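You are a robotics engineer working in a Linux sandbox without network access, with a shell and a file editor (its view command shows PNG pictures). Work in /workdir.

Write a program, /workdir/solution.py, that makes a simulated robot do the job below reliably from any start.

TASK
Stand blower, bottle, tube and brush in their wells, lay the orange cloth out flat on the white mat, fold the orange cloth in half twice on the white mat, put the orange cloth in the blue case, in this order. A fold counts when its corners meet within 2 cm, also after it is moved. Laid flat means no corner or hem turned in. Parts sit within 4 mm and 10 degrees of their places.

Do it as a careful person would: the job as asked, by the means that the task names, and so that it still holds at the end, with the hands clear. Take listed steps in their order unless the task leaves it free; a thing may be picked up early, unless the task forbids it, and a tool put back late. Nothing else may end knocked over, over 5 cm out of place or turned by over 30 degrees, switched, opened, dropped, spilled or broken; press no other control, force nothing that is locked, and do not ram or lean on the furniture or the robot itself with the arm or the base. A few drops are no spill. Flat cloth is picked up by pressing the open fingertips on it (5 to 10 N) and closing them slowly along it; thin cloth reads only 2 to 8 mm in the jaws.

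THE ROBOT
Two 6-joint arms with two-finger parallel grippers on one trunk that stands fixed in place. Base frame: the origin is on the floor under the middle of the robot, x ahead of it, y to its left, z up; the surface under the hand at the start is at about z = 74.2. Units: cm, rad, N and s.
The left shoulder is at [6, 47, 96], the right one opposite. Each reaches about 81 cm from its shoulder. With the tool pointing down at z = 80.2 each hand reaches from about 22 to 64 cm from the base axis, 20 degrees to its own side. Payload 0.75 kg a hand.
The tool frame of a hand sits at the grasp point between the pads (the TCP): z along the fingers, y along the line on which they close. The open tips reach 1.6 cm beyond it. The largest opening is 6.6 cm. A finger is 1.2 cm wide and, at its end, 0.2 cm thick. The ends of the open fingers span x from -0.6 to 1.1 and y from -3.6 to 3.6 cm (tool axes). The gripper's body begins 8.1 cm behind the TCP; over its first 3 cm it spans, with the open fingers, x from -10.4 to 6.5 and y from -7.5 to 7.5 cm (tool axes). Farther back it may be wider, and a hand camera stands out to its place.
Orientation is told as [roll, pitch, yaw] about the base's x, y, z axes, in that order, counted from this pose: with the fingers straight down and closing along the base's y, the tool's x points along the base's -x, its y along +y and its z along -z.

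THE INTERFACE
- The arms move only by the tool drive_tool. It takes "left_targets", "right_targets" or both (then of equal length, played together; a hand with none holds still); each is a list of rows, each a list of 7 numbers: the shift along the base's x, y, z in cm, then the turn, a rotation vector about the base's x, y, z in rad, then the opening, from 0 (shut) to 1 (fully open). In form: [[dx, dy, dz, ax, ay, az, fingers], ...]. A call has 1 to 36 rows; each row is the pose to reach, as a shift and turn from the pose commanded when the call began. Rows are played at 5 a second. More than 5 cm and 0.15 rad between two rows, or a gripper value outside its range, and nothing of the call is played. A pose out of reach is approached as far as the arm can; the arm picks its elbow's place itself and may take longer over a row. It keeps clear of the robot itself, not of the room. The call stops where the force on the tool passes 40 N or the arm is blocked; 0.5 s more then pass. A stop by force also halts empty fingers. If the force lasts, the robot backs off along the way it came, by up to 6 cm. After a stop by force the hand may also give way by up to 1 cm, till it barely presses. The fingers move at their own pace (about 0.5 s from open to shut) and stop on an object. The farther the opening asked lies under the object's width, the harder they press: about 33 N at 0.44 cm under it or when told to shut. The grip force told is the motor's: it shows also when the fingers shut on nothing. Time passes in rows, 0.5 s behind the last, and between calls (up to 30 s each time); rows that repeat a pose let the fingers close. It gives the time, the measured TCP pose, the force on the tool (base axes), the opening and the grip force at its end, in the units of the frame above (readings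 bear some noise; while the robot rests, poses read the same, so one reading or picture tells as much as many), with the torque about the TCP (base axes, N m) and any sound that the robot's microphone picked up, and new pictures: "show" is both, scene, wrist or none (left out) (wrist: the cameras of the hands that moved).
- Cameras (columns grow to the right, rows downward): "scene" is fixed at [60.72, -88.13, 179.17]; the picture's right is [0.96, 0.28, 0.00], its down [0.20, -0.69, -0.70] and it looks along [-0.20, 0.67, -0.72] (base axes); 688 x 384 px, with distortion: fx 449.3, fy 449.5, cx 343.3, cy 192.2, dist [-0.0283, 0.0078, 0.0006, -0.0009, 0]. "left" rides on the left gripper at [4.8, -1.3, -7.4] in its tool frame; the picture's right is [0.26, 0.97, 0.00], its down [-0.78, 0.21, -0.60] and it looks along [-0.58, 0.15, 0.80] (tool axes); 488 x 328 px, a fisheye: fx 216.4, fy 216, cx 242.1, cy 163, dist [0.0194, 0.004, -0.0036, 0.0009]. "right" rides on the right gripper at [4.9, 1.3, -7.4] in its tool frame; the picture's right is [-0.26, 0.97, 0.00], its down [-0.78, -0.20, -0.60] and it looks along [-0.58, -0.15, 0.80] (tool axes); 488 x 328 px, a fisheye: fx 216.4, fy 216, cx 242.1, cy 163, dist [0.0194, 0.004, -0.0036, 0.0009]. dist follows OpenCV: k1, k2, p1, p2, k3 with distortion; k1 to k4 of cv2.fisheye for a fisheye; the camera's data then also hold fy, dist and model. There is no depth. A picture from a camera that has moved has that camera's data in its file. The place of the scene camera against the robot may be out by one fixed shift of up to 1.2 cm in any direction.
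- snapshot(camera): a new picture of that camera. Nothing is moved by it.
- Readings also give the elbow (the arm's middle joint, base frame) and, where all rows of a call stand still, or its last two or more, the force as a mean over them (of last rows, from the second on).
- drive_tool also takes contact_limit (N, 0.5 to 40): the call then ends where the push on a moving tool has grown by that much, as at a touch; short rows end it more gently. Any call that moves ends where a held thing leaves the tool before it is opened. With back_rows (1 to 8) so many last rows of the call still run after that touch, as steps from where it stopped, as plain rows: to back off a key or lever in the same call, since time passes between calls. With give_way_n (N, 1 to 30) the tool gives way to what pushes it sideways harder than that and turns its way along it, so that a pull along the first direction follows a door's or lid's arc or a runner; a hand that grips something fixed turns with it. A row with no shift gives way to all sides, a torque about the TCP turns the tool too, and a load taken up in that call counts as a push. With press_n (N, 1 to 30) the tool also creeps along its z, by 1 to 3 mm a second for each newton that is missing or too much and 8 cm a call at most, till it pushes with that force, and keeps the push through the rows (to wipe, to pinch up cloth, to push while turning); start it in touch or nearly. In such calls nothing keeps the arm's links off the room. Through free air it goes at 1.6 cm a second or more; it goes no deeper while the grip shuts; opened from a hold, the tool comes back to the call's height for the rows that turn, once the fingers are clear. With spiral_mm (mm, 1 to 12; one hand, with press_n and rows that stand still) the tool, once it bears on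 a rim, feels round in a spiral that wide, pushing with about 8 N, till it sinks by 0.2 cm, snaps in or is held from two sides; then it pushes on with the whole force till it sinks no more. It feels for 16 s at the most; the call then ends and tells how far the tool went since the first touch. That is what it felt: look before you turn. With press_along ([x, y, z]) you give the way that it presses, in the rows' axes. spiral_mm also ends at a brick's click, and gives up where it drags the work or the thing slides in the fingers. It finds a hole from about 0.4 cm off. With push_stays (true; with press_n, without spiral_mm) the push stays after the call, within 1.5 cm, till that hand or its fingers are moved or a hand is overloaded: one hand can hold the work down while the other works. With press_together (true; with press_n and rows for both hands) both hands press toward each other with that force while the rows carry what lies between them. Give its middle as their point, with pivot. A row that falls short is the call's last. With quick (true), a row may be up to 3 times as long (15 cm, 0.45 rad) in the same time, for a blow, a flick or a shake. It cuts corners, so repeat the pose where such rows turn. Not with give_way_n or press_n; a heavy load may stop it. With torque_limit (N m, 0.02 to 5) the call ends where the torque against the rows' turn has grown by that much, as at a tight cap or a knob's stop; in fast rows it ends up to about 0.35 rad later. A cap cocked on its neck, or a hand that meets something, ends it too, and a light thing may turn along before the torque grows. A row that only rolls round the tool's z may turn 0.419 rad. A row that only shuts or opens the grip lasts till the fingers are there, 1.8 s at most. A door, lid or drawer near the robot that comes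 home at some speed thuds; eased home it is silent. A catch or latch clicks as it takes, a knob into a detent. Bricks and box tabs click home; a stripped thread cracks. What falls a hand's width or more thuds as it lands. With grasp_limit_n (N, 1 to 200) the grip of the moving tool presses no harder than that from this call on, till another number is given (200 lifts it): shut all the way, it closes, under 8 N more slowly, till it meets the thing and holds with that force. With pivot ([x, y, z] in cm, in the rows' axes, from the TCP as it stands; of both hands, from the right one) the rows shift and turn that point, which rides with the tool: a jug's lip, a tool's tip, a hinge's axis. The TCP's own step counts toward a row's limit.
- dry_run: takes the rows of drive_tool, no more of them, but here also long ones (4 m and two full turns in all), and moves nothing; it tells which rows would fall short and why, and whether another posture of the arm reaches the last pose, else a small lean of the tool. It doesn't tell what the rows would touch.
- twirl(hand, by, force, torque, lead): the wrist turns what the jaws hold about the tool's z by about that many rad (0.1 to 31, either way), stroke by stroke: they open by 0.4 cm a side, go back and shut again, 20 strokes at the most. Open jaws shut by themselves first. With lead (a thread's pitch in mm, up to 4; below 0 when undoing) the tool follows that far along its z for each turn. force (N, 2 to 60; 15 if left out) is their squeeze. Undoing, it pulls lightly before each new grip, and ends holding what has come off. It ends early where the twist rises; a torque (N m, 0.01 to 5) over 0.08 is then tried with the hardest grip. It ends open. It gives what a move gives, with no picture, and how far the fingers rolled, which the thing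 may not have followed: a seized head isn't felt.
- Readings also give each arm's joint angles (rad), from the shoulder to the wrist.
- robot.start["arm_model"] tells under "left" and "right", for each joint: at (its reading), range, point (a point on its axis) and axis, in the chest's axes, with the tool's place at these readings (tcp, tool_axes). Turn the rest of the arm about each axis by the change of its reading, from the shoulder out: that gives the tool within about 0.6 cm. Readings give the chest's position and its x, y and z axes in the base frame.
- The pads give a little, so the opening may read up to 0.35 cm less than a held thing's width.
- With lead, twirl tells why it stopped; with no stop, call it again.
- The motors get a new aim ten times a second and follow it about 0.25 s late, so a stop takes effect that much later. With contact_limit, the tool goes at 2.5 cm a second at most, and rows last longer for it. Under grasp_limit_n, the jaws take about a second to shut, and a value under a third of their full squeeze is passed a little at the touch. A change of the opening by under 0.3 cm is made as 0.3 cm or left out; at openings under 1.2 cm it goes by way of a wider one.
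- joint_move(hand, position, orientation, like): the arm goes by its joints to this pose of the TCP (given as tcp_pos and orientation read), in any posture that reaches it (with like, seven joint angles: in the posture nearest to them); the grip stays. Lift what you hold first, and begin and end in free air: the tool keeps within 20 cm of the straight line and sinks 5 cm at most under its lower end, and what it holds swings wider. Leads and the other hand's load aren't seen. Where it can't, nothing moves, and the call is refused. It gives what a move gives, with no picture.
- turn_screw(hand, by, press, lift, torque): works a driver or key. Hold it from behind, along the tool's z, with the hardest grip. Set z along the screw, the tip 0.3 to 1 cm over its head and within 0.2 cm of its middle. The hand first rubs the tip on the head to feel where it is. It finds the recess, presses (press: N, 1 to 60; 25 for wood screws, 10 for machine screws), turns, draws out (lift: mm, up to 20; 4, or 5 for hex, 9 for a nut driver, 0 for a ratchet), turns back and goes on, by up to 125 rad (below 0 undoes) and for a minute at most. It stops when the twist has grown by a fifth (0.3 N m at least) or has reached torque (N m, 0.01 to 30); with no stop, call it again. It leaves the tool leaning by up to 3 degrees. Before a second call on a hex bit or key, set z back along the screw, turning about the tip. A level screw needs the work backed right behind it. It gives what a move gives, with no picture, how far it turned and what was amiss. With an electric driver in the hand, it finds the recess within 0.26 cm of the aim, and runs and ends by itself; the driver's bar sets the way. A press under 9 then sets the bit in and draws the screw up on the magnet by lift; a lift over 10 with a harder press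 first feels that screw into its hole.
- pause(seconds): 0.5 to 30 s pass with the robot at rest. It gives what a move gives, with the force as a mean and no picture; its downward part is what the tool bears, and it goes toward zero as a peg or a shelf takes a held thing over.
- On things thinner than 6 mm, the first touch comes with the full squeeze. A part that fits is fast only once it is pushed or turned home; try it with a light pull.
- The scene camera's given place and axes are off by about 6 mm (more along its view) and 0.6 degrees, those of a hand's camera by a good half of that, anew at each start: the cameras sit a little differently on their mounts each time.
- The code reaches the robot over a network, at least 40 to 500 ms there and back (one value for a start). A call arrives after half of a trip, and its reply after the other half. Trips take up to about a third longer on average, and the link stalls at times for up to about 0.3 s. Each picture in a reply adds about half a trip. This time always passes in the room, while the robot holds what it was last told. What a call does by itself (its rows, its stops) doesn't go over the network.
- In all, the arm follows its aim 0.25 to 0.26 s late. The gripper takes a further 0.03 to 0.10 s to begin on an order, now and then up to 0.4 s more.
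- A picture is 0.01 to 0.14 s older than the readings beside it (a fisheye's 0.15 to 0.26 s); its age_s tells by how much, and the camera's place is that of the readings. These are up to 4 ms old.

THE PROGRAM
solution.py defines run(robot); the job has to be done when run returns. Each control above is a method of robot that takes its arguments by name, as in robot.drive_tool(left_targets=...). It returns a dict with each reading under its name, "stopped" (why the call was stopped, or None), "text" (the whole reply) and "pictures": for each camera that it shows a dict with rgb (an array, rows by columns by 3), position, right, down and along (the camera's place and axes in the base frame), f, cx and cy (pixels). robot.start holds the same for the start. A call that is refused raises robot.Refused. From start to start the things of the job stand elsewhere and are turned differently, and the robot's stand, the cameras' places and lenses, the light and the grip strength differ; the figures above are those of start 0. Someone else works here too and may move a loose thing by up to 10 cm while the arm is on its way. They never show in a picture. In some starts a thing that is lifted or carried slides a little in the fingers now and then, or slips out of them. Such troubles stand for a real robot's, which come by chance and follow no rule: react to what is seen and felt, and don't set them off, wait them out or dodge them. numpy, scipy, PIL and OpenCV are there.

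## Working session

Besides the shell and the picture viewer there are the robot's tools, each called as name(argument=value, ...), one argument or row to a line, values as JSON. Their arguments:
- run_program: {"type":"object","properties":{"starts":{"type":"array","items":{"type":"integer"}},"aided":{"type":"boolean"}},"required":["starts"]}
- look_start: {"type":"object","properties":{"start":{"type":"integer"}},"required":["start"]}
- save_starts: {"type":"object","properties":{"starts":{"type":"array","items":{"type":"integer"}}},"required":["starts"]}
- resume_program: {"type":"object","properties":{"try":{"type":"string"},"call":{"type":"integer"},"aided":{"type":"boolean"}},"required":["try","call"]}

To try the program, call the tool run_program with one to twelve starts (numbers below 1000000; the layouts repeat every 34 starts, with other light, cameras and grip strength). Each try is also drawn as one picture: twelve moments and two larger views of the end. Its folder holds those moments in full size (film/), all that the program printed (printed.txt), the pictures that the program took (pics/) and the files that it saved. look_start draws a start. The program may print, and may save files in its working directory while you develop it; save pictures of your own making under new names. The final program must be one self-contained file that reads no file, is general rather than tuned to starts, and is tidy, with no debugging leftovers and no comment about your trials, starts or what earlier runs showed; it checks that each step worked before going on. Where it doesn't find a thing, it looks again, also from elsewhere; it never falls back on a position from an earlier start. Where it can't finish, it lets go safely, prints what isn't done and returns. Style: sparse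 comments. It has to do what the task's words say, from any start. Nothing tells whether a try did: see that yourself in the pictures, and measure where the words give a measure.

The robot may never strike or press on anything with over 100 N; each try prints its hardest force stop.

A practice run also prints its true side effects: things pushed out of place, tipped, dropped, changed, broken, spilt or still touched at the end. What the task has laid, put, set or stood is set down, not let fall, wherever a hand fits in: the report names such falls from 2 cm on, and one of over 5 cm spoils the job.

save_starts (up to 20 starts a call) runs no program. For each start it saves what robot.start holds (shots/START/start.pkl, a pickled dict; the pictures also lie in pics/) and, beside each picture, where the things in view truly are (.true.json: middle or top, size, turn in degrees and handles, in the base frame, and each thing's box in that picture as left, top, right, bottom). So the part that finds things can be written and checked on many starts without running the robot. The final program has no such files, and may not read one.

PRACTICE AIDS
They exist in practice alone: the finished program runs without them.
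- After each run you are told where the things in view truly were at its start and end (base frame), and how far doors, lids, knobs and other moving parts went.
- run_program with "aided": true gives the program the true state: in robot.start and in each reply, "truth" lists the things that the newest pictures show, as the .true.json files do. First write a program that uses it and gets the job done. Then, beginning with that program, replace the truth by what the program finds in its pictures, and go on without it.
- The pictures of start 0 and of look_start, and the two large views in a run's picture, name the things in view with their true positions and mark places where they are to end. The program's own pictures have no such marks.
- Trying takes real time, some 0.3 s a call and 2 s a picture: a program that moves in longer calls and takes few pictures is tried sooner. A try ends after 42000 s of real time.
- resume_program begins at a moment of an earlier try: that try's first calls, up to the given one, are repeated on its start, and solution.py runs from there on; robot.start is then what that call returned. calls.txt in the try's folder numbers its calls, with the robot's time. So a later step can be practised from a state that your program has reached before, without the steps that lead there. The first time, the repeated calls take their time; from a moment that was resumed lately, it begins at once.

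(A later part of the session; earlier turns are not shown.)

resume_program(
  try="272_start123",
  call=459,
  aided=true,
)

```text
start 123: the program ran to its end; ended at 1043 s after 161 calls; force stops 0; side effects: none; picture: runs/281_start123/film.png
truly, at the start (base frame, cm): black air blower middle [61.5, 33.7, 79.4], turned 133.0 degrees; white spray bottle middle [49.8, 50.3, 79.1], turned 11.0 degrees; yellow swab tube middle [67.4, 51.4, 78.2], turned -104.0 degrees; red keyboard brush middle [46.3, 30.7, 78.6], turned -72.0 degrees; orange cloth middle [31.7, 43.4, 76.2], its own corners [[27.8, 40.1, 74.1], [35.9, 35.2, 74.1], [26.0, 38.7, 76.8], [36.1, 55.6, 74.1]], 20% lying open; white mat top [43.5, 6.0, 74.2], turned -90.0 degrees; blue case top [37.0, -27.5, 74.4], turned -90.0 degrees; blue case middle [40.2, -27.5, 75.5], turned -90.0 degrees
truly, at the end (base frame, cm): black air blower middle [51.7, -19.4, 79.8], turned 48.0 degrees; white spray bottle middle [51.5, -25.8, 79.5], turned -66.0 degrees; yellow swab tube middle [51.5, -31.2, 78.6], turned -160.0 degrees; red keyboard brush middle [51.5, -36.2, 79.0], turned -92.0 degrees; orange cloth middle [43.8, 6.3, 74.4], its own corners [[29.2, -8.6, 74.3], [30.2, 20.9, 74.3], [58.4, 20.6, 74.9], [58.2, -6.9, 75.2]], 96% lying open; white mat top [43.5, 6.0, 74.2], turned -90.0 degrees; blue case top [37.0, -27.5, 74.4], turned -90.0 degrees; blue case middle [40.2, -27.5, 75.5], turned -90.0 degrees
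FAILED Trouble('the cloth does not come right')
```

```bash
cd /workdir && for r in 280 281; do grep -h "STEP\|RISE\|LOST\|middle\|ironed\|crimped\|no crimp\|laid\|Error\|shape" runs/${r}_*/log.txt | cut -c1-200; echo; done
```

```text
   shape 2 [14.61 14.34 15.18 14.62] [0.7  0.45 0.56 0.5 ] 0.21 CALL [6]
STEP slide
   shape 2 [14.55 14.52 15.33 14.56] [0.61 0.53 0.54 0.55] 0.18 CALL [20]
STEP stow
   shape 2 [14.75 15.33 14.81 14.63] [-0.01  0.29  0.49  0.3 ] 0.18 CALL [56]

   shape 0 [28.47 29.24 29.36 29.28] [0.31 1.38 0.6  0.07] 0.93 CALL [3]
STEP smooth
   shape 0 [29.19 28.66 29.44 29.77] [0.34 1.15 0.5  0.17] 0.75 CALL [15]
STEP smooth
   shape 0 [29.03 29.16 29.29 29.57] [0.3  1.33 0.35 0.16] 0.46 CALL [27]
RISE [ 14.22 -14.76] 1.17 true [-0.22  0.66  1.6 ]
RISE [14.24 14.04] 1.05 true [-0.54 -0.14  1.4 ]
RISE [-15.12 -15.77] 0.0 true [0.02 0.17 0.1 ]
RISE [-15.02  13.85] 0.0 true [0.02 0.05 0.1 ]
STEP uncurl
  ironed   0:(-15.1 -15.6 0.1) 1:(-15.0 13.9 0.1) 2:(13.8 13.8 1.4) 3:(14.2 -14.6 1.2) max 41.2 [6.58, 2.2] R (13.0 -14.1 5.2) L (-12.4 31.9 26.5) top 75.6 [51.7, -19.4]
  crimped  0:(-14.1 -16.2 0.1) 1:(-15.0 13.5 0.1) 2:(14.1 13.7 1.3) 3:(14.5 -14.9 1.3) max 41.1 [6.58, 3.64] R (13.5 -13.0 5.6) L (-12.4 31.9 26.5) top 75.5 [51.7, -19.4]
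  crimped  0:(-13.9 -15.4 0.1) 1:(-13.1 14.3 0.1) 2:(13.7 14.2 1.0) 3:(15.5 -13.0 1.4) max 40.5 [3.6, 3.64] R (-12.3 -43.8 27.0) L (13.3 11.8 6.4) top 76.2 [51.7, -19.4]
   shape 0 [29.88 26.94 27.26 30.08] [ 0.74  0.92 -0.09  0.34] 0.57 CALL [75]
STEP smooth
   shape 0 [28.71 29.44 28.7  29.57] [0.33 1.63 0.18 0.18] 1.01 CALL [87]
RISE [ 15.56 -14.29] 1.02 true [0.04 0.59 1.4 ]
RISE [15.28 14.38] 1.1 true [-0.28  0.02  1.4 ]
RISE [-13.49 -15.84] 0.0 true [-0.01  0.14  0.1 ]
RISE [-13.42  13.86] 0.0 true [0.12 0.04 0.1 ]
STEP uncurl
  ironed   0:(-13.5 -15.7 0.1) 1:(-13.3 13.9 0.1) 2:(15.0 14.4 1.4) 3:(15.6 -13.9 1.1) max 41.5 [6.6, 2.18] R (14.3 -13.5 5.5) L (-12.4 31.8 26.7) top 75.6 [51.7, -19.4]
  no crimp 0:(-13.5 -15.7 0.1) 1:(-13.3 13.9 0.1) 2:(15.0 14.4 1.4) 3:(15.6 -13.9 1.1) max 41.5 [6.6, 2.18] R (14.3 -13.5 5.5) L (-12.4 31.8 26.7) top 75.6 [51.7, -19.4]
  crimped  0:(-13.1 -15.5 0.1) 1:(-12.9 14.2 0.1) 2:(15.2 14.8 0.9) 3:(16.2 -12.8 1.1) max 41.5 [3.59, 2.18] R (-12.3 -44.0 26.8) L (12.9 14.0 5.2) top 75.6 [51.7, -19.4]
   shape 0 [28.77 27.96 28.69 29.93] [0.5  1.34 0.13 0.35] 1.03 CALL [123]
STEP smooth
   shape 0 [29.17 28.16 29.33 28.16] [0.3  0.88 0.05 1.06] 0.69 CALL [136]
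RISE [ 14.89 -13.01] 0.9 true [0.11 0.11 1.1 ]
RISE [14.88 14.71] 0.77 true [ 0.02 -0.11  0.9 ]
RISE [-14.29 -14.57] 0.0 true [-0.01 -0.03  0.1 ]
RISE [-13.96  14.56] 0.0 true [0.66 0.34 0.1 ]
STEP uncurl
  ironed   0:(-14.3 -14.6 0.1) 1:(-13.3 14.9 0.1) 2:(14.9 14.6 0.9) 3:(14.7 -12.9 1.0) max 41.3 [6.6, 2.21] R (13.6 -12.1 5.0) L (-12.3 32.0 26.4) top 75.4 [51.7, -19.4]
  ironed   0:(-14.3 -14.6 0.1) 1:(-13.3 14.9 0.1) 2:(14.9 14.6 0.7) 3:(14.7 -12.9 1.0) max 41.3 [2.21, 2.21] R (-12.2 -43.9 27.1) L (13.8 13.5 5.5) top 75.6 [51.7, -19.4]
```

```bash
cd /workdir && grep -n "def room" -A14 src/d_items.py && cat > t49.py <<'E'
from lib import *
c=restore(Job,None,'/workdir/runs/246_start123/packed')
arm=c.right
for corner in ([50,5],[51.3,6.3],[51.3,10.3],[54.8,6.3],[54.8,10.3],[56,11.5]):
    p=np.array([*corner,MAT_Z]); print(corner)
    for b in (0.6,0.78,0.95,1.1):
        s=''
        for H,d in ((7.5,30),(7,26),(6.5,23),(6,20)):
            R=attitude(b,np.arctan(d/H)-0.4); pose=at_height(p-d*heading(b),TABLE_Z+H)-R@arm.mount[0],R
            tip=pose[0]+R@TIP
            s+=' | %d room %4.1f gap %4.1f tipz %.1f d %.1f'%(arm.reaches(pose),c.room(pose),hand_gap(pose,6.6,c.obstacles()),tip[2]-MAT_Z,norm((tip-p)[:2]))
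        print('  ',b,s)
E
python3 t49.py
```

```text
135:    def room(self, pose, shape=HAND_CORNERS):
136-        """How far the hand's body keeps from the table, the case, the walls and the robot's stand."""
137-        corners = pose[0] + shape @ pose[1].T
138-        x, y = self.mat.local(corners).T
139-        below = np.where(self.case.gap(corners) < 5, Case.RIM - 1.5, TABLE_Z) if self.case else Case.RIM
140-        stand = np.maximum(corners[:, 0] - STAND_X, corners[:, 2] - STAND_Z)
141-        return min(FAR_WALL - x.max(), SIDE_WALL - y.max(), np.min(corners[:, 2] - below), stand.min())
142-
143-    def obstacles(self, but=None):
144-        return np.vstack([self.heap] + [item.spheres() for item in self.items if item is not but and item.foot is not None])
145-
146-    @staticmethod
147-    def opening_for(item):
148-        return min(FULL_OPEN, item.width + 2.2)
149-
[50, 5]
   0.6  | 1 room -0.2 gap  9.0 tipz 5.5 d 20.2 | 1 room  1.6 gap  9.0 tipz 4.9 d 16.2 | 1 room  3.1 gap  9.0 tipz 4.2 d 13.2 | 1 room  3.3 gap  9.0 tipz 3.6 d 10.3
   0.78  | 0 room  1.9 gap  9.0 tipz 5.5 d 20.2 | 0 room  2.8 gap  7.5 tipz 4.9 d 16.2 | 0 room  2.3 gap  7.3 tipz 4.2 d 13.2 | 0 room  3.4 gap  7.3 tipz 3.6 d 10.3
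   0.95  | 0 room  3.3 gap  6.9 tipz 5.5 d 20.2 | 0 room  2.8 gap  4.9 tipz 4.9 d 16.2 | 0 room  2.3 gap  4.2 tipz 4.2 d 13.2 | 0 room  1.9 gap  4.1 tipz 3.6 d 10.3
   1.1  | 1 room  3.3 gap  4.3 tipz 5.5 d 20.2 | 1 room  2.8 gap  2.8 tipz 4.9 d 16.2 | 1 room  2.3 gap  1.3 tipz 4.2 d 13.2 | 1 room  1.9 gap  0.9 tipz 3.6 d 10.3
[51.3, 6.3]
   0.6  | 1 room  1.1 gap  9.0 tipz 5.5 d 20.2 | 1 room  1.9 gap  9.0 tipz 4.9 d 16.2 | 1 room  3.7 gap  9.0 tipz 4.2 d 13.2 | 1 room  3.4 gap  9.0 tipz 3.6 d 10.3
   0.78  | 0 room  2.0 gap  9.0 tipz 5.5 d 20.2 | 0 room  2.8 gap  7.3 tipz 4.9 d 16.2 | 0 room  2.3 gap  7.3 tipz 4.2 d 13.2 | 0 room  3.4 gap  6.7 tipz 3.6 d 10.3
   0.95  | 0 room  3.3 gap  5.9 tipz 5.5 d 20.2 | 0 room  2.8 gap  4.1 tipz 4.9 d 16.2 | 0 room  2.3 gap  3.9 tipz 4.2 d 13.2 | 0 room  1.9 gap  3.3 tipz 3.6 d 10.3
   1.1  | 1 room  3.3 gap  3.2 tipz 5.5 d 20.2 | 1 room  2.8 gap  1.8 tipz 4.9 d 16.2 | 1 room  2.3 gap  0.6 tipz 4.2 d 13.2 | 1 room  1.9 gap  0.1 tipz 3.6 d 10.3
[51.3, 10.3]
   0.6  | 1 room  1.1 gap  9.0 tipz 5.5 d 20.2 | 1 room  1.9 gap  9.0 tipz 4.9 d 16.2 | 1 room  3.7 gap  9.0 tipz 4.2 d 13.2 | 1 room  3.4 gap  9.0 tipz 3.6 d 10.3
   0.78  | 0 room  2.0 gap  9.0 tipz 5.5 d 20.2 | 0 room  4.0 gap  9.0 tipz 4.9 d 16.2 | 0 room  3.8 gap  8.7 tipz 4.2 d 13.2 | 0 room  3.4 gap  8.3 tipz 3.6 d 10.3
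   0.95  | 0 room  3.3 gap  6.2 tipz 5.5 d 20.2 | 0 room  2.8 gap  6.2 tipz 4.9 d 16.2 | 0 room  3.8 gap  5.4 tipz 4.2 d 13.2 | 0 room  3.4 gap  4.3 tipz 3.6 d 10.3
   1.1  | 1 room  3.3 gap  2.8 tipz 5.5 d 20.2 | 1 room  2.8 gap  2.3 tipz 4.9 d 16.2 | 1 room  2.3 gap  1.5 tipz 4.2 d 13.2 | 1 room  3.4 gap  2.4 tipz 3.6 d 10.3
[54.8, 6.3]
   0.6  | 1 room  2.0 gap  9.0 tipz 5.5 d 20.2 | 1 room  4.0 gap  8.3 tipz 4.9 d 16.2 | 1 room  3.8 gap  8.3 tipz 4.2 d 13.2 | 1 room  3.4 gap  7.5 tipz 3.6 d 10.3
   0.78  | 0 room  3.3 gap  6.7 tipz 5.5 d 20.2 | 0 room  2.8 gap  4.9 tipz 4.9 d 16.2 | 0 room  2.3 gap  4.8 tipz 4.2 d 13.2 | 0 room  3.4 gap  4.2 tipz 3.6 d 10.3
   0.95  | 1 room  3.3 gap  3.6 tipz 5.5 d 20.2 | 1 room  2.8 gap  1.8 tipz 4.9 d 16.2 | 1 room  2.3 gap  1.1 tipz 4.2 d 13.2 | 1 room  1.9 gap  0.3 tipz 3.6 d 10.3
   1.1  | 1 room  3.3 gap -0.1 tipz 5.5 d 20.2 | 1 room  2.8 gap -1.2 tipz 4.9 d 16.2 | 1 room  2.3 gap -1.9 tipz 4.2 d 13.2 | 1 room  1.9 gap -0.8 tipz 3.6 d 10.3
[54.8, 10.3]
   0.6  | 1 room  2.0 gap  9.0 tipz 5.5 d 20.2 | 1 room  4.0 gap  9.0 tipz 4.9 d 16.2 | 1 room  3.8 gap  9.0 tipz 4.2 d 13.2 | 1 room  3.4 gap  9.0 tipz 3.6 d 10.3
   0.78  | 0 room  3.3 gap  7.7 tipz 5.5 d 20.2 | 0 room  4.3 gap  7.3 tipz 4.9 d 16.2 | 0 room  3.8 gap  6.7 tipz 4.2 d 13.2 | 0 room  3.4 gap  5.9 tipz 3.6 d 10.3
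   0.95  | 0 room  3.3 gap  3.4 tipz 5.5 d 20.2 | 1 room  2.8 gap  3.2 tipz 4.9 d 16.2 | 1 room  3.8 gap  2.5 tipz 4.2 d 13.2 | 0 room  3.4 gap  2.2 tipz 3.6 d 10.3
   1.1  | 1 room  3.3 gap  0.7 tipz 5.5 d 20.2 | 1 room  2.8 gap -0.5 tipz 4.9 d 16.2 | 1 room  2.3 gap  0.3 tipz 4.2 d 13.2 | 1 room  3.4 gap  1.1 tipz 3.6 d 10.3
[56, 11.5]
   0.6  | 1 room  3.2 gap  9.0 tipz 5.5 d 20.2 | 1 room  4.0 gap  9.0 tipz 4.9 d 16.2 | 1 room  3.8 gap  9.0 tipz 4.2 d 13.2 | 1 room  3.4 gap  9.0 tipz 3.6 d 10.3
   0.78  | 0 room  4.4 gap  7.7 tipz 5.5 d 20.2 | 0 room  4.3 gap  6.9 tipz 4.9 d 16.2 | 0 room  3.8 gap  6.4 tipz 4.2 d 13.2 | 0 room  3.4 gap  5.3 tipz 3.6 d 10.3
   0.95  | 1 room  3.3 gap  3.1 tipz 5.5 d 20.2 | 1 room  4.3 gap  2.6 tipz 4.9 d 16.2 | 1 room  3.8 gap  1.7 tipz 4.2 d 13.2 | 0 room  3.4 gap  3.2 tipz 3.6 d 10.3
   1.1  | 1 room  3.3 gap -0.3 tipz 5.5 d 20.2 | 1 room  2.8 gap -0.2 tipz 4.9 d 16.2 | 1 room  3.8 gap  0.6 tipz 4.2 d 13.2 | 1 room  3.4 gap  0.8 tipz 3.6 d 10.3
```

```bash
cd /workdir && cat > p1.py <<'E'
from ed import *
sub('g_fold','7.5, bearing(corner - outline.centre) - bearing(corner - arm.shoulder), 4, 0.4)','7, 0.57 - bearing(corner - arm.shoulder), 3.7, 0.4)')
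sub('f_cloth','np.abs(cross(way, cloth)) < 1.3','np.abs(cross(way, cloth)) < 1.7')
E
python3 p1.py && ./build.sh rest.py && echo '[{"state":"246_start123","rounds":4,"folds":2},{"state":"246_start123","rounds":8,"folds":0,"strokes":[2,2,2,2,3,3]}]' > queue.json && sed -i "s/c.creased=V.get('creased',False)/c.creased=V.get('creased',False); c.strokes=np.array(V.get('strokes',[0.]*6),float)/" rest.py && ./build.sh rest.py; tail -1 runs/281_start123/calls.txt
```

```text
620 1042.4 s snapshot
```

resume_program(
  try="255_start123",
  call=493,
  aided=true,
)

```text
start 123: the program ran to its end; ended at 1033 s after 80 calls; force stops 0; side effects: none; picture: runs/282_start123/film.png
truly, at the start (base frame, cm): black air blower middle [61.5, 33.7, 79.4], turned 133.0 degrees; white spray bottle middle [49.8, 50.3, 79.1], turned 11.0 degrees; yellow swab tube middle [67.4, 51.4, 78.2], turned -104.0 degrees; red keyboard brush middle [46.3, 30.7, 78.6], turned -72.0 degrees; orange cloth middle [31.7, 43.4, 76.2], its own corners [[27.8, 40.1, 74.1], [35.9, 35.2, 74.1], [26.0, 38.7, 76.8], [36.1, 55.6, 74.1]], 20% lying open; white mat top [43.5, 6.0, 74.2], turned -90.0 degrees; blue case top [37.0, -27.5, 74.4], turned -90.0 degrees; blue case middle [40.2, -27.5, 75.5], turned -90.0 degrees
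truly, at the end (base frame, cm): black air blower middle [51.7, -19.4, 79.8], turned 48.0 degrees; white spray bottle middle [51.5, -25.8, 79.5], turned -66.0 degrees; yellow swab tube middle [51.5, -31.2, 78.6], turned -160.0 degrees; red keyboard brush middle [51.5, -36.2, 79.0], turned -92.0 degrees; orange cloth middle [36.7, 7.5, 74.9], its own corners [[35.9, 17.3, 74.3], [39.8, 14.0, 74.3], [53.6, -0.8, 75.7], [26.6, -8.5, 75.2]], 67% lying open; white mat top [43.5, 6.0, 74.2], turned -90.0 degrees; blue case top [37.0, -27.5, 74.4], turned -90.0 degrees; blue case middle [40.2, -27.5, 75.5], turned -90.0 degrees
FAILED Trouble('the cloth does not come right')
```

resume_program(
  try="281_start123",
  call=617,
  aided=true,
)

```text
start 123: the program ran to its end; ended at 1265 s after 122 calls; force stops 0; side effects: none; picture: runs/283_start123/film.png
truly, at the start (base frame, cm): black air blower middle [61.5, 33.7, 79.4], turned 133.0 degrees; white spray bottle middle [49.8, 50.3, 79.1], turned 11.0 degrees; yellow swab tube middle [67.4, 51.4, 78.2], turned -104.0 degrees; red keyboard brush middle [46.3, 30.7, 78.6], turned -72.0 degrees; orange cloth middle [31.7, 43.4, 76.2], its own corners [[27.8, 40.1, 74.1], [35.9, 35.2, 74.1], [26.0, 38.7, 76.8], [36.1, 55.6, 74.1]], 20% lying open; white mat top [43.5, 6.0, 74.2], turned -90.0 degrees; blue case top [37.0, -27.5, 74.4], turned -90.0 degrees; blue case middle [40.2, -27.5, 75.5], turned -90.0 degrees
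truly, at the end (base frame, cm): black air blower middle [51.7, -19.4, 79.8], turned 48.0 degrees; white spray bottle middle [51.5, -25.8, 79.5], turned -66.0 degrees; yellow swab tube middle [51.5, -31.2, 78.6], turned -160.0 degrees; red keyboard brush middle [51.5, -36.2, 79.0], turned -92.0 degrees; orange cloth middle [41.1, 1.7, 74.4], its own corners [[27.4, 9.9, 74.5], [56.5, 6.0, 74.5], [56.7, 7.1, 74.3], [27.5, 9.7, 74.3]], 50% lying open; white mat top [43.5, 6.0, 74.2], turned -90.0 degrees; blue case top [37.0, -27.5, 74.4], turned -90.0 degrees; blue case middle [40.2, -27.5, 75.5], turned -90.0 degrees
FAILED Trouble('the cloth does not come right')
```

```bash
cd /workdir && for r in 282 283; do grep -h "STEP\|RISE\|LOST\|middle\|ironed\|crimped\|no crimp\|laid\|Error\|shape\|FOLDED\|STOWED" runs/${r}_*/log.txt | cut -c1-200; echo; done
```

```text
   shape 2 [14.66 14.35 15.13 14.64] [0.7  0.52 0.49 0.52] 0.21 CALL [6]
STEP slide
   shape 2 [14.64 14.49 15.29 14.63] [0.67 0.57 0.51 0.55] 0.18 CALL [20]
RISE [8.86 5.33] 1.6 true [-0.16  0.07  0.2 ] [-0.96  0.07  0.1 ] [-0.56 -0.33  0.1 ] [-1.26 -1.53  1.8 ]
STEP iron_stack
  ironed   0:(8.5 5.6 0.3) 1:(7.7 5.5 0.1) 2:(8.2 5.1 0.1) 3:(7.7 3.7 1.6) max 2.4 [4.3, 6.59] R (-12.5 -43.9 26.8) L (7.6 2.7 5.6) top 76.4 [51.7, -19.4]
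   shape 2 [14.77 14.62 15.14 14.57] [0.61 0.65 0.37 0.53] 0.17 CALL [39]
RISE [8.64 5.54] 1.32 true [-0.14  0.06  0.3 ] [-0.94 -0.04  0.1 ] [-0.44 -0.44  0.1 ] [-0.94 -1.84  1.6 ]
STEP unfold
   shape 0 [31.23 17.26 17.84 34.08] [4.67 1.27 1.29 0.13] 2.3 CALL [60]
STEP spread_once

   shape 0 [29.43 27.86 29.5  28.62] [0.54 0.75 0.23 1.17] 0.67 CALL [3]
STEP first_fold
  middle 13.4 11.5
  middle 13.4 13.3
LOST Lost('the pinch has missed the middle line') 
   shape 0 [27.81 28.7  26.87 28.82] [0.46 1.11 0.24 1.13] 0.93 CALL [21]
STEP smooth
   shape 0 [28.02 29.49 27.04 28.67] [0.43 1.49 0.13 1.03] 0.78 CALL [33]
STEP smooth
   shape 0 [28.02 29.06 27.27 28.76] [ 0.38  1.31  0.04 -0.01] 0.59 CALL [45]
STEP smooth
   shape 0 [29.26 27.49 28.05 28.85] [ 0.94  0.66 -0.02  0.19] 0.34 CALL [59]
STEP smooth
   shape 0 [29.19 29.04 28.64 28.47] [0.71 0.64 0.35 0.23] 0.42 CALL [71]
STEP smooth
   shape 0 [28.93 28.18 29.7  28.2 ] [0.57 0.54 0.13 1.  ] 0.55 CALL [84]
STEP first_fold
  middle 13.6 12.3
  middle 13.6 13.1
  laid     0:(-17.0 4.4 0.1) 1:(12.3 2.6 0.1) 2:(13.0 1.7 0.1) 3:(-16.1 3.7 0.1) max 30.1 [0.22, 0.23] R (-15.3 -8.2 1.3) L (8.8 -8.5 1.4) top 76.9 [51.7, -19.4]
   shape 1 [29.24 14.81 29.83 13.73] [-0.05  0.57  0.57  0.7 ] 0.27 CALL [102]
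STEP crease
```

```bash
cd /workdir && cat > p1.py <<'E'
from ed import *
sub('g_fold','return abs(ahead - behind) < 1.5','return abs(ahead - behind) < 2.3')
E
python3 p1.py && ./build.sh full.py && cp -r src src_bak23
```

```text
(no output)
```

run_program(
  starts=[200,201,202,203,204,205,206,207,208,209,210,211],
  aided=true,
)

```text
start 200: the program ran to its end; ended at 1812 s after 1056 calls; force stops 0; side effects: none; picture: runs/284_start200/film.png
truly, at the start (base frame, cm): black air blower middle [57.8, 47.4, 79.4], turned 59.0 degrees; white spray bottle middle [45.1, 31.1, 79.1], turned -135.0 degrees; yellow swab tube middle [51.7, 34.8, 78.2], turned -82.0 degrees; red keyboard brush middle [63.3, 28.8, 78.6], turned -62.0 degrees; orange cloth middle [30.6, 44.4, 76.1], its own corners [[25.4, 44.1, 74.1], [30.2, 36.8, 74.1], [26.4, 40.7, 80.4], [38.3, 56.7, 74.2]], 25% lying open; white mat top [43.5, 6.0, 74.2], turned -90.0 degrees; blue case top [37.0, -27.5, 74.4], turned -90.0 degrees; blue case middle [40.2, -27.5, 75.5], turned -90.0 degrees
truly, at the end (base frame, cm): black air blower middle [51.7, -19.5, 79.8], turned -35.0 degrees; white spray bottle middle [51.6, -25.7, 79.5], turned 175.0 degrees; yellow swab tube middle [51.5, -31.2, 78.6], turned -127.0 degrees; red keyboard brush middle [51.5, -36.3, 79.0], turned -77.0 degrees; orange cloth middle [37.4, -27.6, 74.8], its own corners [[31.5, -20.1, 74.8], [31.7, -20.1, 74.7], [31.2, -20.1, 75.7], [31.4, -19.5, 74.9]], 26% lying open; white mat top [43.5, 6.0, 74.2], turned -90.0 degrees; blue case top [37.0, -27.5, 74.4], turned -90.0 degrees; blue case middle [40.2, -27.5, 75.5], turned -90.0 degrees; silver upright middle [33.5, -75.0, 77.0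], turned -90.0 degrees
CHECKPOINT packed t 421.5

start 201: the program ran to its end; ended at 1190 s after 678 calls; force stops 0; side effects: none; picture: runs/284_start201/film.png
truly, at the start (base frame, cm): black air blower middle [50.7, 31.8, 79.4], turned 7.0 degrees; white spray bottle middle [54.6, 53.8, 79.1], turned -2.0 degrees; yellow swab tube middle [59.7, 26.1, 78.2], turned 82.0 degrees; red keyboard brush middle [71.0, 20.2, 78.6], turned -90.0 degrees; orange cloth middle [35.1, 38.5, 76.4], its own corners [[30.6, 36.7, 74.1], [35.1, 29.3, 74.1], [28.9, 36.7, 77.5], [41.8, 48.0, 74.2]], 19% lying open; white mat top [48.5, 1.0, 74.2], turned -90.0 degrees; blue case top [42.0, -32.5, 74.4], turned -90.0 degrees; blue case middle [45.3, -32.5, 75.5], turned -90.0 degrees
truly, at the end (base frame, cm): black air blower middle [57.3, -34.4, 79.8], turned -49.0 degrees; white spray bottle middle [55.1, -40.2, 79.5], turned -162.0 degrees; yellow swab tube middle [53.2, -45.5, 78.6], turned 34.0 degrees; red keyboard brush middle [51.4, -50.1, 79.0], turned -130.0 degrees; orange cloth middle [41.8, -37.2, 74.9], its own corners [[37.9, -28.5, 74.5], [37.8, -28.3, 74.7], [38.8, -27.4, 74.5], [39.0, -27.8, 74.7]], 26% lying open; white mat top [48.5, 1.0, 74.2], turned -90.0 degrees; blue case top [40.9, -36.9, 74.4], turned -110.0 degrees; blue case middle [43.9, -38.0, 75.5], turned -110.0 degrees
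CHECKPOINT packed t 700.4

start 202: the program ran to its end; ended at 2725 s after 1282 calls; force stops 0; side effects: none; picture: runs/284_start202/film.png
truly, at the start (base frame, cm): black air blower middle [55.4, 37.1, 79.4], turned 66.0 degrees; white spray bottle middle [66.6, 42.2, 79.1], turned -79.0 degrees; yellow swab tube middle [70.1, 29.3, 78.2], turned 67.0 degrees; red keyboard brush middle [45.9, 33.3, 78.6], turned -52.0 degrees; orange cloth middle [32.9, 42.7, 76.5], its own corners [[29.8, 40.7, 74.1], [38.2, 36.6, 74.1], [28.9, 36.9, 81.1], [32.4, 56.7, 74.5]], 20% lying open; white mat top [43.5, 6.0, 74.2], turned -90.0 degrees; blue case top [37.0, -27.5, 74.4], turned -90.0 degrees; blue case middle [40.2, -27.5, 75.5], turned -90.0 degrees
truly, at the end (base frame, cm): black air blower middle [51.7, -19.4, 79.8], turned -14.0 degrees; white spray bottle middle [51.7, -25.6, 79.5], turned -136.0 degrees; yellow swab tube middle [51.7, -31.2, 78.6], turned 5.0 degrees; red keyboard brush middle [51.7, -36.1, 79.0], turned -73.0 degrees; orange cloth middle [37.8, -27.7, 74.9], its own corners [[31.6, -20.2, 75.8], [32.0, -20.3, 74.5], [32.0, -19.6, 74.9], [31.3, -20.1, 74.9]], 26% lying open; white mat top [43.5, 6.0, 74.2], turned -90.0 degrees; blue case top [37.0, -27.5, 74.4], turned -90.0 degrees; blue case middle [40.2, -27.5, 75.5], turned -90.0 degrees; silver upright middle [33.5, -75.0, 77.0], turned -90.0 degrees
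CHECKPOINT packed t 478.2

start 203: the program ran to its end; ended at 1172 s after 721 calls; force stops 0; side effects: none; picture: runs/284_start203/film.png
truly, at the start (base frame, cm): black air blower middle [55.9, 31.4, 79.4], turned 17.0 degrees; white spray bottle middle [69.7, 35.7, 79.1], turned 179.0 degrees; yellow swab tube middle [54.7, 46.3, 78.2], turned 165.0 degrees; red keyboard brush middle [61.4, 25.0, 78.6], turned -115.0 degrees; orange cloth middle [35.3, 40.3, 76.3], its own corners [[30.4, 38.9, 74.1], [37.4, 32.3, 74.1], [28.7, 37.2, 76.5], [40.1, 49.3, 74.1]], 20% lying open; white mat top [48.5, 1.0, 74.2], turned -90.0 degrees; blue case top [42.0, -32.5, 74.4], turned -90.0 degrees; blue case middle [45.2, -32.5, 75.5], turned -90.0 degrees
truly, at the end (base frame, cm): black air blower middle [56.7, -24.5, 79.8], turned -63.0 degrees; white spray bottle middle [56.7, -30.8, 79.5], turned 133.0 degrees; yellow swab tube middle [56.5, -36.2, 78.6], turned 108.0 degrees; red keyboard brush middle [56.7, -41.3, 79.0], turned -122.0 degrees; orange cloth middle [42.6, -32.7, 74.9], its own corners [[36.8, -24.8, 74.6], [35.9, -25.1, 74.8], [36.5, -24.9, 75.5], [36.7, -25.6, 74.5]], 26% lying open; white mat top [48.5, 1.0, 74.2], turned -90.0 degrees; blue case top [42.0, -32.5, 74.4], turned -90.0 degrees; blue case middle [45.2, -32.5, 75.5], turned -90.0 degrees
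CHECKPOINT packed t 564.5

start 204: the program ran to its end; ended at 1736 s after 869 calls; force stops 0; side effects: none; picture: runs/284_start204/film.png
truly, at the start (base frame, cm): black air blower middle [65.6, 45.7, 79.4], turned 156.0 degrees; white spray bottle middle [43.7, 34.6, 79.1], turned 158.0 degrees; yellow swab tube middle [55.5, 31.4, 78.2], turned -164.0 degrees; red keyboard brush middle [66.5, 27.3, 78.6], turned -63.0 degrees; orange cloth middle [32.6, 43.6, 76.3], its own corners [[28.3, 41.3, 74.1], [35.9, 35.0, 74.1], [29.0, 40.6, 77.2], [35.3, 56.1, 74.1]], 22% lying open; white mat top [43.5, 6.0, 74.2], turned -90.0 degrees; blue case top [37.0, -27.5, 74.4], turned -90.0 degrees; blue case middle [40.2, -27.5, 75.5], turned -90.0 degrees
truly, at the end (base frame, cm): black air blower middle [51.7, -19.6, 79.8], turned 71.0 degrees; white spray bottle middle [51.7, -25.6, 79.5], turned 104.0 degrees; yellow swab tube middle [51.7, -31.3, 78.6], turned 153.0 degrees; red keyboard brush middle [51.7, -36.2, 79.0], turned -99.0 degrees; orange cloth middle [37.5, -27.7, 74.9], its own corners [[32.3, -19.4, 74.7], [30.9, -19.8, 74.8], [31.5, -19.7, 75.0], [32.2, -19.8, 74.5]], 26% lying open; white mat top [43.5, 6.0, 74.2], turned -90.0 degrees; blue case top [37.0, -27.5, 74.4], turned -90.0 degrees; blue case middle [40.2, -27.5, 75.5], turned -90.0 degrees; silver upright middle [33.5, -75.0, 77.0], turned -90.0 degrees
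CHECKPOINT packed t 473.7

start 205: the program ran to its end; ended at 983 s after 541 calls; force stops 0; side effects: none; picture: runs/284_start205/film.png
truly, at the start (base frame, cm): black air blower middle [44.8, 33.2, 79.4], turned -48.0 degrees; white spray bottle middle [61.9, 18.7, 79.1], turned 99.0 degrees; yellow swab tube middle [59.5, 29.5, 78.2], turned -56.0 degrees; red keyboard brush middle [47.5, 23.5, 78.6], turned -104.0 degrees; orange cloth middle [27.5, 35.3, 76.0], its own corners [[22.1, 35.2, 74.1], [24.6, 24.2, 75.1], [25.8, 30.3, 82.1], [35.5, 47.2, 74.1]], 26% lying open; white mat top [38.5, 1.0, 74.2], turned -90.0 degrees; blue case top [32.0, -32.5, 74.4], turned -90.0 degrees; blue case middle [35.2, -32.5, 75.5], turned -90.0 degrees
truly, at the end (base frame, cm): black air blower middle [46.6, -24.4, 79.8], turned -119.0 degrees; white spray bottle middle [46.7, -30.6, 79.5], turned 22.0 degrees; yellow swab tube middle [46.7, -36.2, 78.6], turned -110.0 degrees; red keyboard brush middle [46.7, -41.1, 79.0], turned -122.0 degrees; orange cloth middle [32.5, -32.7, 74.8], its own corners [[26.7, -25.0, 75.3], [26.4, -25.3, 74.5], [26.3, -25.1, 74.7], [26.5, -25.0, 74.9]], 26% lying open; white mat top [38.5, 1.0, 74.2], turned -90.0 degrees; blue case top [32.0, -32.5, 74.4], turned -90.0 degrees; blue case middle [35.2, -32.5, 75.5], turned -90.0 degrees
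CHECKPOINT packed t 442.1

start 206: the program ran to its end; ended at 2638 s after 1410 calls; force stops 0; side effects: none; picture: runs/284_start206/film.png
truly, at the start (base frame, cm): black air blower middle [49.0, 38.4, 79.4], turned 19.0 degrees; white spray bottle middle [58.1, 30.5, 79.1], turned -9.0 degrees; yellow swab tube middle [67.8, 41.6, 78.2], turned 89.0 degrees; red keyboard brush middle [53.5, 25.6, 78.6], turned -78.0 degrees; orange cloth middle [36.6, 37.9, 76.1], its own corners [[31.3, 38.4, 74.1], [38.5, 34.3, 74.1], [30.5, 37.4, 77.1], [36.3, 51.3, 74.2]], 24% lying open; white mat top [48.5, 1.0, 74.2], turned -90.0 degrees; blue case top [42.0, -32.5, 74.4], turned -90.0 degrees
truly, at the end (base frame, cm): black air blower middle [56.8, -24.5, 79.8], turned -63.0 degrees; white spray bottle middle [56.8, -30.7, 79.5], turned -86.0 degrees; yellow swab tube middle [56.8, -36.3, 78.6], turned 48.0 degrees; red keyboard brush middle [56.8, -41.1, 79.0], turned -99.0 degrees; orange cloth middle [42.5, 11.1, 75.1], its own corners [[47.5, 30.0, 74.3], [41.8, 13.7, 74.3], [42.4, -9.7, 75.2], [41.1, 11.0, 74.3]], 38% lying open; white mat top [48.5, 1.0, 74.2], turned -90.0 degrees; blue case top [42.1, -32.5, 74.4], turned -90.0 degrees; blue case middle [45.3, -32.5, 75.5], turned -90.0 degrees
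CHECKPOINT packed t 428.6
FAILED the cloth does not come right

start 207: the program ran to its end; ended at 1144 s after 628 calls; force stops 0; side effects: none; picture: runs/284_start207/film.png
truly, at the start (base frame, cm): black air blower middle [65.7, 27.0, 79.4], turned -166.0 degrees; white spray bottle middle [56.9, 35.1, 79.1], turned 154.0 degrees; yellow swab tube middle [44.6, 55.5, 78.2], turned 93.0 degrees; red keyboard brush middle [54.5, 29.1, 78.6], turned -87.0 degrees; orange cloth middle [31.4, 35.8, 75.7], its own corners [[27.6, 35.3, 74.1], [34.2, 29.2, 74.1], [34.2, 30.2, 76.7], [34.9, 48.3, 74.2]], 24% lying open; white mat top [43.5, 6.0, 74.2], turned -90.0 degrees; blue case top [37.0, -27.5, 74.4], turned -90.0 degrees; blue case middle [40.3, -27.5, 75.5], turned -90.0 degrees
truly, at the end (base frame, cm): black air blower middle [51.6, -19.4, 79.8], turned 48.0 degrees; white spray bottle middle [51.7, -25.6, 79.5], turned 98.0 degrees; yellow swab tube middle [51.6, -31.2, 78.6], turned 28.0 degrees; red keyboard brush middle [51.7, -36.1, 79.0], turned -143.0 degrees; orange cloth middle [37.0, -28.1, 74.9], its own corners [[30.7, -20.5, 75.5], [30.7, -21.2, 74.5], [30.5, -21.0, 75.0], [30.8, -20.1, 75.4]], 26% lying open; white mat top [43.5, 6.0, 74.2], turned -90.0 degrees; blue case top [37.0, -27.5, 74.4], turned -90.0 degrees; blue case middle [40.3, -27.5, 75.5], turned -90.0 degrees; silver upright middle [33.5, -75.0, 77.0], turned -90.0 degrees
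CHECKPOINT packed t 543.7

start 208: the program ran to its end; ended at 2414 s after 1324 calls; force stops 0; side effects: none; picture: runs/284_start208/film.png
truly, at the start (base frame, cm): black air blower middle [58.8, 35.6, 79.4], turned 15.0 degrees; white spray bottle middle [49.9, 33.5, 79.1], turned 9.0 degrees; yellow swab tube middle [44.8, 40.1, 78.2], turned -30.0 degrees; red keyboard brush middle [44.7, 31.4, 78.6], turned -119.0 degrees; orange cloth middle [32.2, 38.5, 76.4], its own corners [[27.3, 38.0, 74.1], [32.6, 30.0, 74.1], [26.3, 38.6, 79.2], [36.7, 52.0, 74.1]], 22% lying open; white mat top [43.5, 6.0, 74.2], turned -90.0 degrees; blue case top [37.0, -27.5, 74.4], turned -90.0 degrees; blue case middle [40.2, -27.5, 75.5], turned -90.0 degrees
truly, at the end (base frame, cm): black air blower middle [51.8, -19.3, 79.8], turned -49.0 degrees; white spray bottle middle [51.7, -25.5, 79.5], turned -64.0 degrees; yellow swab tube middle [51.6, -31.3, 78.6], turned -77.0 degrees; red keyboard brush middle [51.6, -36.3, 79.0], turned -142.0 degrees; orange cloth middle [38.4, -28.7, 75.0], its own corners [[32.6, -21.5, 76.0], [31.8, -21.5, 74.5], [31.9, -21.0, 75.1], [32.4, -21.3, 75.2]], 25% lying open; white mat top [43.5, 6.0, 74.2], turned -90.0 degrees; blue case top [37.0, -27.5, 74.4], turned -90.0 degrees; blue case middle [40.3, -27.5, 75.5], turned -90.0 degrees; silver upright middle [33.5, -75.0, 77.0], turned -90.0 degrees
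CHECKPOINT packed t 440.4

start 209: the program ran to its end; ended at 1233 s after 725 calls; force stops 0; side effects: none; picture: runs/284_start209/film.png
truly, at the start (base frame, cm): black air blower middle [55.2, 43.6, 79.4], turned 135.0 degrees; white spray bottle middle [69.9, 26.8, 79.1], turned -60.0 degrees; yellow swab tube middle [57.9, 32.6, 78.2], turned -130.0 degrees; red keyboard brush middle [50.6, 28.3, 78.6], turned -66.0 degrees; orange cloth middle [39.5, 38.6, 76.0], its own corners [[35.8, 38.1, 74.1], [41.4, 30.2, 74.1], [33.8, 33.8, 79.6], [42.9, 53.9, 74.3]], 21% lying open; white mat top [48.5, 1.0, 74.2], turned -90.0 degrees; blue case top [42.0, -32.5, 74.4], turned -90.0 degrees; blue case middle [45.2, -32.5, 75.5], turned -90.0 degrees
truly, at the end (base frame, cm): black air blower middle [56.8, -24.5, 79.8], turned 42.0 degrees; white spray bottle middle [56.5, -30.8, 79.5], turned -116.0 degrees; yellow swab tube middle [56.6, -36.3, 78.6], turned -172.0 degrees; red keyboard brush middle [56.5, -41.1, 79.0], turned -89.0 degrees; orange cloth middle [42.4, -32.6, 74.9], its own corners [[36.2, -25.2, 74.9], [36.4, -25.2, 74.7], [36.6, -24.7, 75.4], [37.1, -24.2, 75.3]], 26% lying open; white mat top [48.5, 1.0, 74.2], turned -90.0 degrees; blue case top [42.0, -32.5, 74.4], turned -90.0 degrees; blue case middle [45.2, -32.5, 75.5], turned -90.0 degrees
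CHECKPOINT packed t 385.7

start 210: the program ran to its end; ended at 2760 s after 1363 calls; force stops 0; side effects: none; picture: runs/284_start210/film.png
truly, at the start (base frame, cm): black air blower middle [63.5, 34.0, 79.4], turned -30.0 degrees; white spray bottle middle [49.1, 32.0, 79.1], turned -36.0 degrees; yellow swab tube middle [64.6, 25.9, 78.2], turned -49.0 degrees; red keyboard brush middle [57.1, 25.7, 78.6], turned -119.0 degrees; orange cloth middle [35.4, 34.2, 76.2], its own corners [[31.5, 34.1, 74.1], [36.0, 26.4, 74.1], [29.7, 33.0, 76.8], [44.0, 45.1, 74.1]], 21% lying open; white mat top [48.5, 1.0, 74.2], turned -90.0 degrees; blue case top [42.0, -32.5, 74.4], turned -90.0 degrees; blue case middle [45.2, -32.5, 75.5], turned -90.0 degrees
truly, at the end (base frame, cm): black air blower middle [56.6, -24.8, 79.8], turned -102.0 degrees; white spray bottle middle [56.6, -30.9, 79.5], turned -83.0 degrees; yellow swab tube middle [56.7, -36.6, 78.6], turned -14.0 degrees; red keyboard brush middle [56.9, -41.4, 79.0], turned -142.0 degrees; orange cloth middle [43.3, 3.5, 74.5], its own corners [[59.6, -8.1, 74.3], [32.2, -12.6, 74.3], [27.9, 10.3, 75.1], [51.9, 12.8, 74.4]], 81% lying open; white mat top [48.5, 1.0, 74.2], turned -90.0 degrees; blue case top [42.1, -33.1, 74.4], turned -89.0 degrees; blue case middle [45.3, -33.1, 75.5], turned -89.0 degrees
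CHECKPOINT packed t 468.8
FAILED the cloth does not come right

start 211: the program ran to its end; ended at 1313 s after 713 calls; force stops 0; side effects: none; picture: runs/284_start211/film.png
truly, at the start (base frame, cm): black air blower middle [64.9, 31.4, 79.4], turned 55.0 degrees; white spray bottle middle [53.2, 41.0, 79.1], turned -81.0 degrees; yellow swab tube middle [52.4, 34.7, 78.2], turned 155.0 degrees; red keyboard brush middle [63.9, 23.5, 78.6], turned -105.0 degrees; orange cloth middle [36.8, 34.0, 76.3], its own corners [[33.2, 31.9, 74.1], [42.0, 28.0, 74.1], [33.8, 29.3, 75.8], [34.7, 48.0, 74.1]], 20% lying open; white mat top [48.5, 1.0, 74.2], turned -90.0 degrees; blue case top [42.0, -32.5, 74.4], turned -90.0 degrees; blue case middle [45.3, -32.5, 75.5], turned -90.0 degrees
truly, at the end (base frame, cm): black air blower middle [56.6, -24.5, 79.8], turned 0.0 degrees; white spray bottle middle [56.5, -30.8, 79.5], turned -94.0 degrees; yellow swab tube middle [56.6, -36.2, 78.6], turned 110.0 degrees; red keyboard brush middle [56.5, -41.2, 79.0], turned 14.0 degrees; orange cloth middle [42.4, -32.8, 74.9], its own corners [[36.3, -25.3, 75.2], [36.1, -25.2, 74.5], [35.9, -25.1, 74.7], [37.4, -24.6, 75.2]], 26% lying open; white mat top [48.5, 1.0, 74.2], turned -90.0 degrees; blue case top [42.0, -32.5, 74.4], turned -90.0 degrees; blue case middle [45.3, -32.5, 75.5], turned -90.0 degrees
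CHECKPOINT packed t 802.9
```

```bash
cd /workdir && cat steps.py | head -20 && python3 steps.py 284
```

```text
import sys,glob,re
for d in sorted(sum([glob.glob(f'runs/{a}*') for a in sys.argv[1:]],[])):
    out=[];last=''
    for l in open(d+'/log.txt'):
        if l.startswith('SEEN') and 'area' in l:
            m=re.match(r'SEEN (\d+) \S+ area (\d+) \w+ (?:\(([\d.]+))?',l); last=f"{m[1]}:{m[2]}"+(f"/{m[3][1:]}" if m[3] else '')
        elif l.startswith('STEP'): out.append(last+{'spread_once':'S','smooth':'m','first_fold':' F1','crease':' Cr','second_fold':' F2','stow':' ST'}.get(l.split()[1],' '+l.split()[1]))
        elif l.startswith('LOST') and out: out[-1]+='!'+re.sub(r'.*(slipped|not come|reach|where it|stayed).*',r'\1',l.strip())[:8]
        elif re.match(r'  (FOLDED|STOWED)',l): out[-1]+='='+(re.search(r'max ([\d.]+)',l) or '??')[1]
        elif l.startswith(('STOP','DONE','FAILED')) and 'sank' not in l: out.append('['+l.strip()[:40]+']')
    print(d[5:],' '.join(out))
284_start200 0:205/.25S 1:386/.49S 2:575/.69S 3:651/.77S 4:656/.78S 5:812/.95m 6:821/.95m 7:819/.95S 8:785/.92m 9:808/.94m 10:835/.98 uncurl 11:832/.97 uncurl 12:837/.98 uncurl 13:837/.98 F1 14:420/.49 Cr 15:423/.5 slide 16:423/.51 F2=2.0 17:218/.26 slide 18:217/.26 iron_stack 19:219/.26 unfold 20:194/.25S 21:312/.39S 22:471/.57S 23:750/.87S 24:824/.95m 25:840/.97m 26:838/.98m 27:835/.97 F1 28:402/.5S 29:829/.96m 30:846/.98 F1 31:416/.5 Cr 32:423/.51 slide 33:425/.51 F2=1.4 34:217/.26 slide 35:217/.26 iron_stack 36:218/.26 ST=1.1 [DONE 1812.4 [1056]]
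284_start201 0:164/.19S 1:295/.36S 2:295/.37S 3:471/.57S 4:817/.96m 5:823/.97m 6:830/.99 F1 7:403/.51 Cr 8:407/.5 slide 9:411/.51 F2=1.8 10:214/.26 slide 11:213/.26 ST=1.4 [DONE 1190.1 [678]]
284_start202 0:181/.2S 1:401/.49S 2:555/.65S 3:555/.66S 4:823/.96m 5:832/.98m 6:831/.98m 7:832/.98 F1 8:412/.51 Cr 9:422/.51 slide 10:418/.51 F2=2.6 11:216/.26 slide 12:217/.26 iron_stack 13:216/.27 unfold 14:456/.55S!not come 15:459/.56S 16:539/.65S 17:569/.68S 18:661/.78S 19:709/.84S 20:595/.71S 21:692/.81S [STOP 700 stopped in row 3 (right hand): ]!slipped 22:133/.19S!reach 23:243/.31S!reach 24:291/.37S 25:349/.43S 26:777/.92m 27:794/.93m 28:797/.94m 29:808/.95m 30:816/.95m 31:805/.94m 32:817/.94 uncurl 33:821/.95 uncurl 34:821/.96 turn_over 35:643/.77S 36:635/.76S 37:708/.84S 38:739/.87S 39:786/.93m 40:790/.93m 41:811/.96m 42:828/.97m 43:798/.94m 44:817/.96m 45:826/.97 uncurl 46:820/.96m 47:827/.97 F1 48:405/.49 Cr 49:415/.51 slide 50:409/.5 F2=1.1 51:214/.26 slide 52:215/.26 ST=1.4 [DONE 2724.7 [1282]]
284_start203 0:167/.2S 1:382/.46S 2:352/.44S 3:783/.92m 4:792/.92m 5:797/.92m 6:817/.95m 7:815/.95 square_up 8:833/.96 uncurl 9:825/.96m 10:828/.97m 11:826/.96 square_up 12:842/.97 uncurl 13:839/.97 uncurl 14:836/.96 F1 15:413/.51 Cr 16:420/.49 slide 17:417/.5 F2=3.0 18:214/.26 slide 19:215/.26 ST=1.2 [DONE 1172.1 [721]]
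284_start204 0:188/.22S 1:469/.56S 2:830/.96m 3:822/.97 square_up 4:853/.97m 5:846/.0 uncurl 6:844/.99 uncurl 7:854/.99 F1 8:416/.51 Cr 9:427/.52 slide 10:426/.5 F2=2.6 11:224/.27S 12:153/.2S 13:381/.46S 14:416/.49S 15:369/.45S 16:475/.57S 17:746/.87S 18:810/.94m!where it 19:809/.94m 20:826/.96m 21:830/.97 uncurl 22:816/.95m 23:833/.97 F1 24:408/.5 Cr 25:419/.51 slide 26:424/.51 F2=1.4 27:221/.27 slide 28:221/.26 ST=1.5 [DONE 1735.8 [869]]
284_start205 0:217/.26S 1:272/.34S 2:820/.96m 3:827/.97m 4:835/.97m 5:854/.99 uncurl 6:837/.98m 7:846/.98 F1 8:422/.51 Cr 9:429/.51 slide 10:427/.5 F2=0.9 11:215/.26 slide 12:215/.26 ST=0.9 [DONE 982.8 [541]]
284_start206 0:197/.24S!not come 1:223/.27S 2:392/.49S 3:775/.92 square_up 4:834/.97m 5:838/.98m 6:826/.98m 7:828/.97 F1 8:405/.5 Cr 9:424/.51 slide 10:422/.5 F2=3.5 11:228/.27S 12:374/.46S 13:717/.85S 14:825/.96m 15:844/.99 F1 16:423/.52 Cr 17:429/.5 slide 18:425/.5 F2=1.9 19:222/.27S!not come 20:218/.27S 21:357/.43S 22:323/.41S 23:336/.42S 24:297/.37S 25:717/.84S 26:732/.87S 27:775/.91m 28:785/.93m 29:813/.95m 30:806/.94 square_up 31:831/.97m 32:839/.99 uncurl 33:829/.97 F1 34:420/.51 Cr 35:425/.51 slide 36:422/.51 F2=1.1 37:216/.26S 38:214/.27S 39:459/.55S 40:533/.64S 41:797/.94m 42:810/.95m 43:824/.96m 44:813/.95 square_up 45:834/.98 uncurl 46:817/.96 uncurl 47:818/.96 uncurl 48:816/.96 F1 49:411/.5 Cr 50:421/.5 slide 51:415/.51 F2=3.3 52:223/.27 slide 53:224/.27 iron_stack 54:224/.27 unfold 55:291/.37S!not come [FAILED Traceback (most recent call last)]
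284_start207 0:207/.24S 1:403/.48S 2:453/.53S 3:663/.78S 4:805/.94m 5:821/.96m 6:835/.98m 7:839/.97 F1 8:413/.51 Cr 9:425/.5 slide 10:422/.51 F2=1.8 11:215/.25 slide 12:218/.26 iron_stack 13:217/.26 ST=1.4 [DONE 1143.4 [628]]
284_start208 0:180/.22S 1:440/.54S 2:499/.6S 3:793/.93m 4:798/.93m 5:832/.97m 6:819/.97 square_up 7:828/.98m 8:839/.99 F1 [STOP 415 stopped in row 5 (right hand): ] 9:399/.49 Cr 10:398/.49 slide 11:395/.49S 12:814/.97m 13:835/.98m 14:838/.99m 15:828/.98 F1 16:411/.5 Cr 17:416/.51 slide 18:409/.5S 19:368/.46S 20:428/.51S 21:686/.82S 22:819/.96m 23:822/.96m 24:842/.98 uncurl 25:836/.98 uncurl 26:837/.98m 27:826/.97 F1 28:413/.51 Cr 29:421/.51 slide 30:420/.51 F2=2.2 31:216/.27 slide 32:221/.27 ST!stayed 33:199/.24S 34:219/.28S!reach 35:259/.33S!reach 36:290/.37S [STOP 985 stopped in row 3 (left hand): t]!slipped 37:157/.21S 38:334/.41S 39:744/.88S 40:697/.83S 41:774/.91m 42:781/.92m 43:795/.94m 44:815/.96m 45:824/.96m 46:803/.94m 47:821/.97 uncurl 48:814/.96 F1 49:407/.5 Cr 50:419/.51 slide 51:411/.51 F2=1.6 52:208/.25 slide 53:210/.26 ST=1.7 [DONE 2414.3 [1324]]
284_start209 0:168/.21S 1:279/.35S 2:284/.33S 3:245/.31S 4:275/.34S 5:253/.3S 6:348/.43S 7:598/.71S 8:798/.95m 9:821/.96m 10:829/.98m 11:825/.98m 12:821/.96 uncurl 13:826/.97 square_up 14:836/.99m 15:848/.99 F1 16:419/.49 Cr 17:424/.5 slide 18:419/.49 F2=1.6 19:217/.27 slide 20:217/.27 iron_stack 21:218/.27 ST=1.4 [DONE 1232.9 [725]]
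284_start210 0:172/.21S 1:277/.35S 2:353/.44S 3:398/.48S 4:376/.46S 5:554/.66S 6:685/.81S!not come 7:697/.83S 8:721/.84S 9:778/.9m 10:780/.91m 11:794/.92m 12:844/.98 uncurl 13:828/.97 F1 14:414/.5 Cr 15:421/.51 slide 16:426/.51 F2=14.8 17:214/.26 slide 18:217/.27S 19:324/.4S!not come 20:365/.45S 21:265/.35S [STOP 736 stopped in row 3 (left hand): t] [STOP 737 stopped in row 5 (left hand): t] 22:716/.84S 23:757/.89m 24:773/.91m 25:752/.89S 26:777/.92m 27:785/.91m 28:813/.95m 29:812/.95 square_up 30:822/.97m 31:825/.97 uncurl 32:822/.97 uncurl 33:821/.96S 34:805/.94m 35:818/.96m 36:834/.98m 37:818/.94m 38:829/.97 square_up 39:838/.98 uncurl 40:833/.97 uncurl 41:831/.97 turn_over 42:661/.78S 43:673/.79S 44:311/.38S 45:303/.38S 46:666/.79S 47:545/.65S 48:700/.82S 49:780/.92 square_up 50:771/.9m 51:811/.94m 52:835/.97m 53:838/.97 uncurl 54:820/.95 turn_over 55:671/.79S [FAILED Traceback (most recent call last)]
284_start211 0:180/.2S 1:335/.42S 2:374/.46S 3:799/.93m 4:819/.96m 5:830/.97m 6:840/.98 F1 7:405/.5 Cr 8:419/.49 slide 9:420/.5 F2=1.9 10:213/.26 slide 11:213/.26 ST=1.7 [DONE 1312.9 [713]]
```

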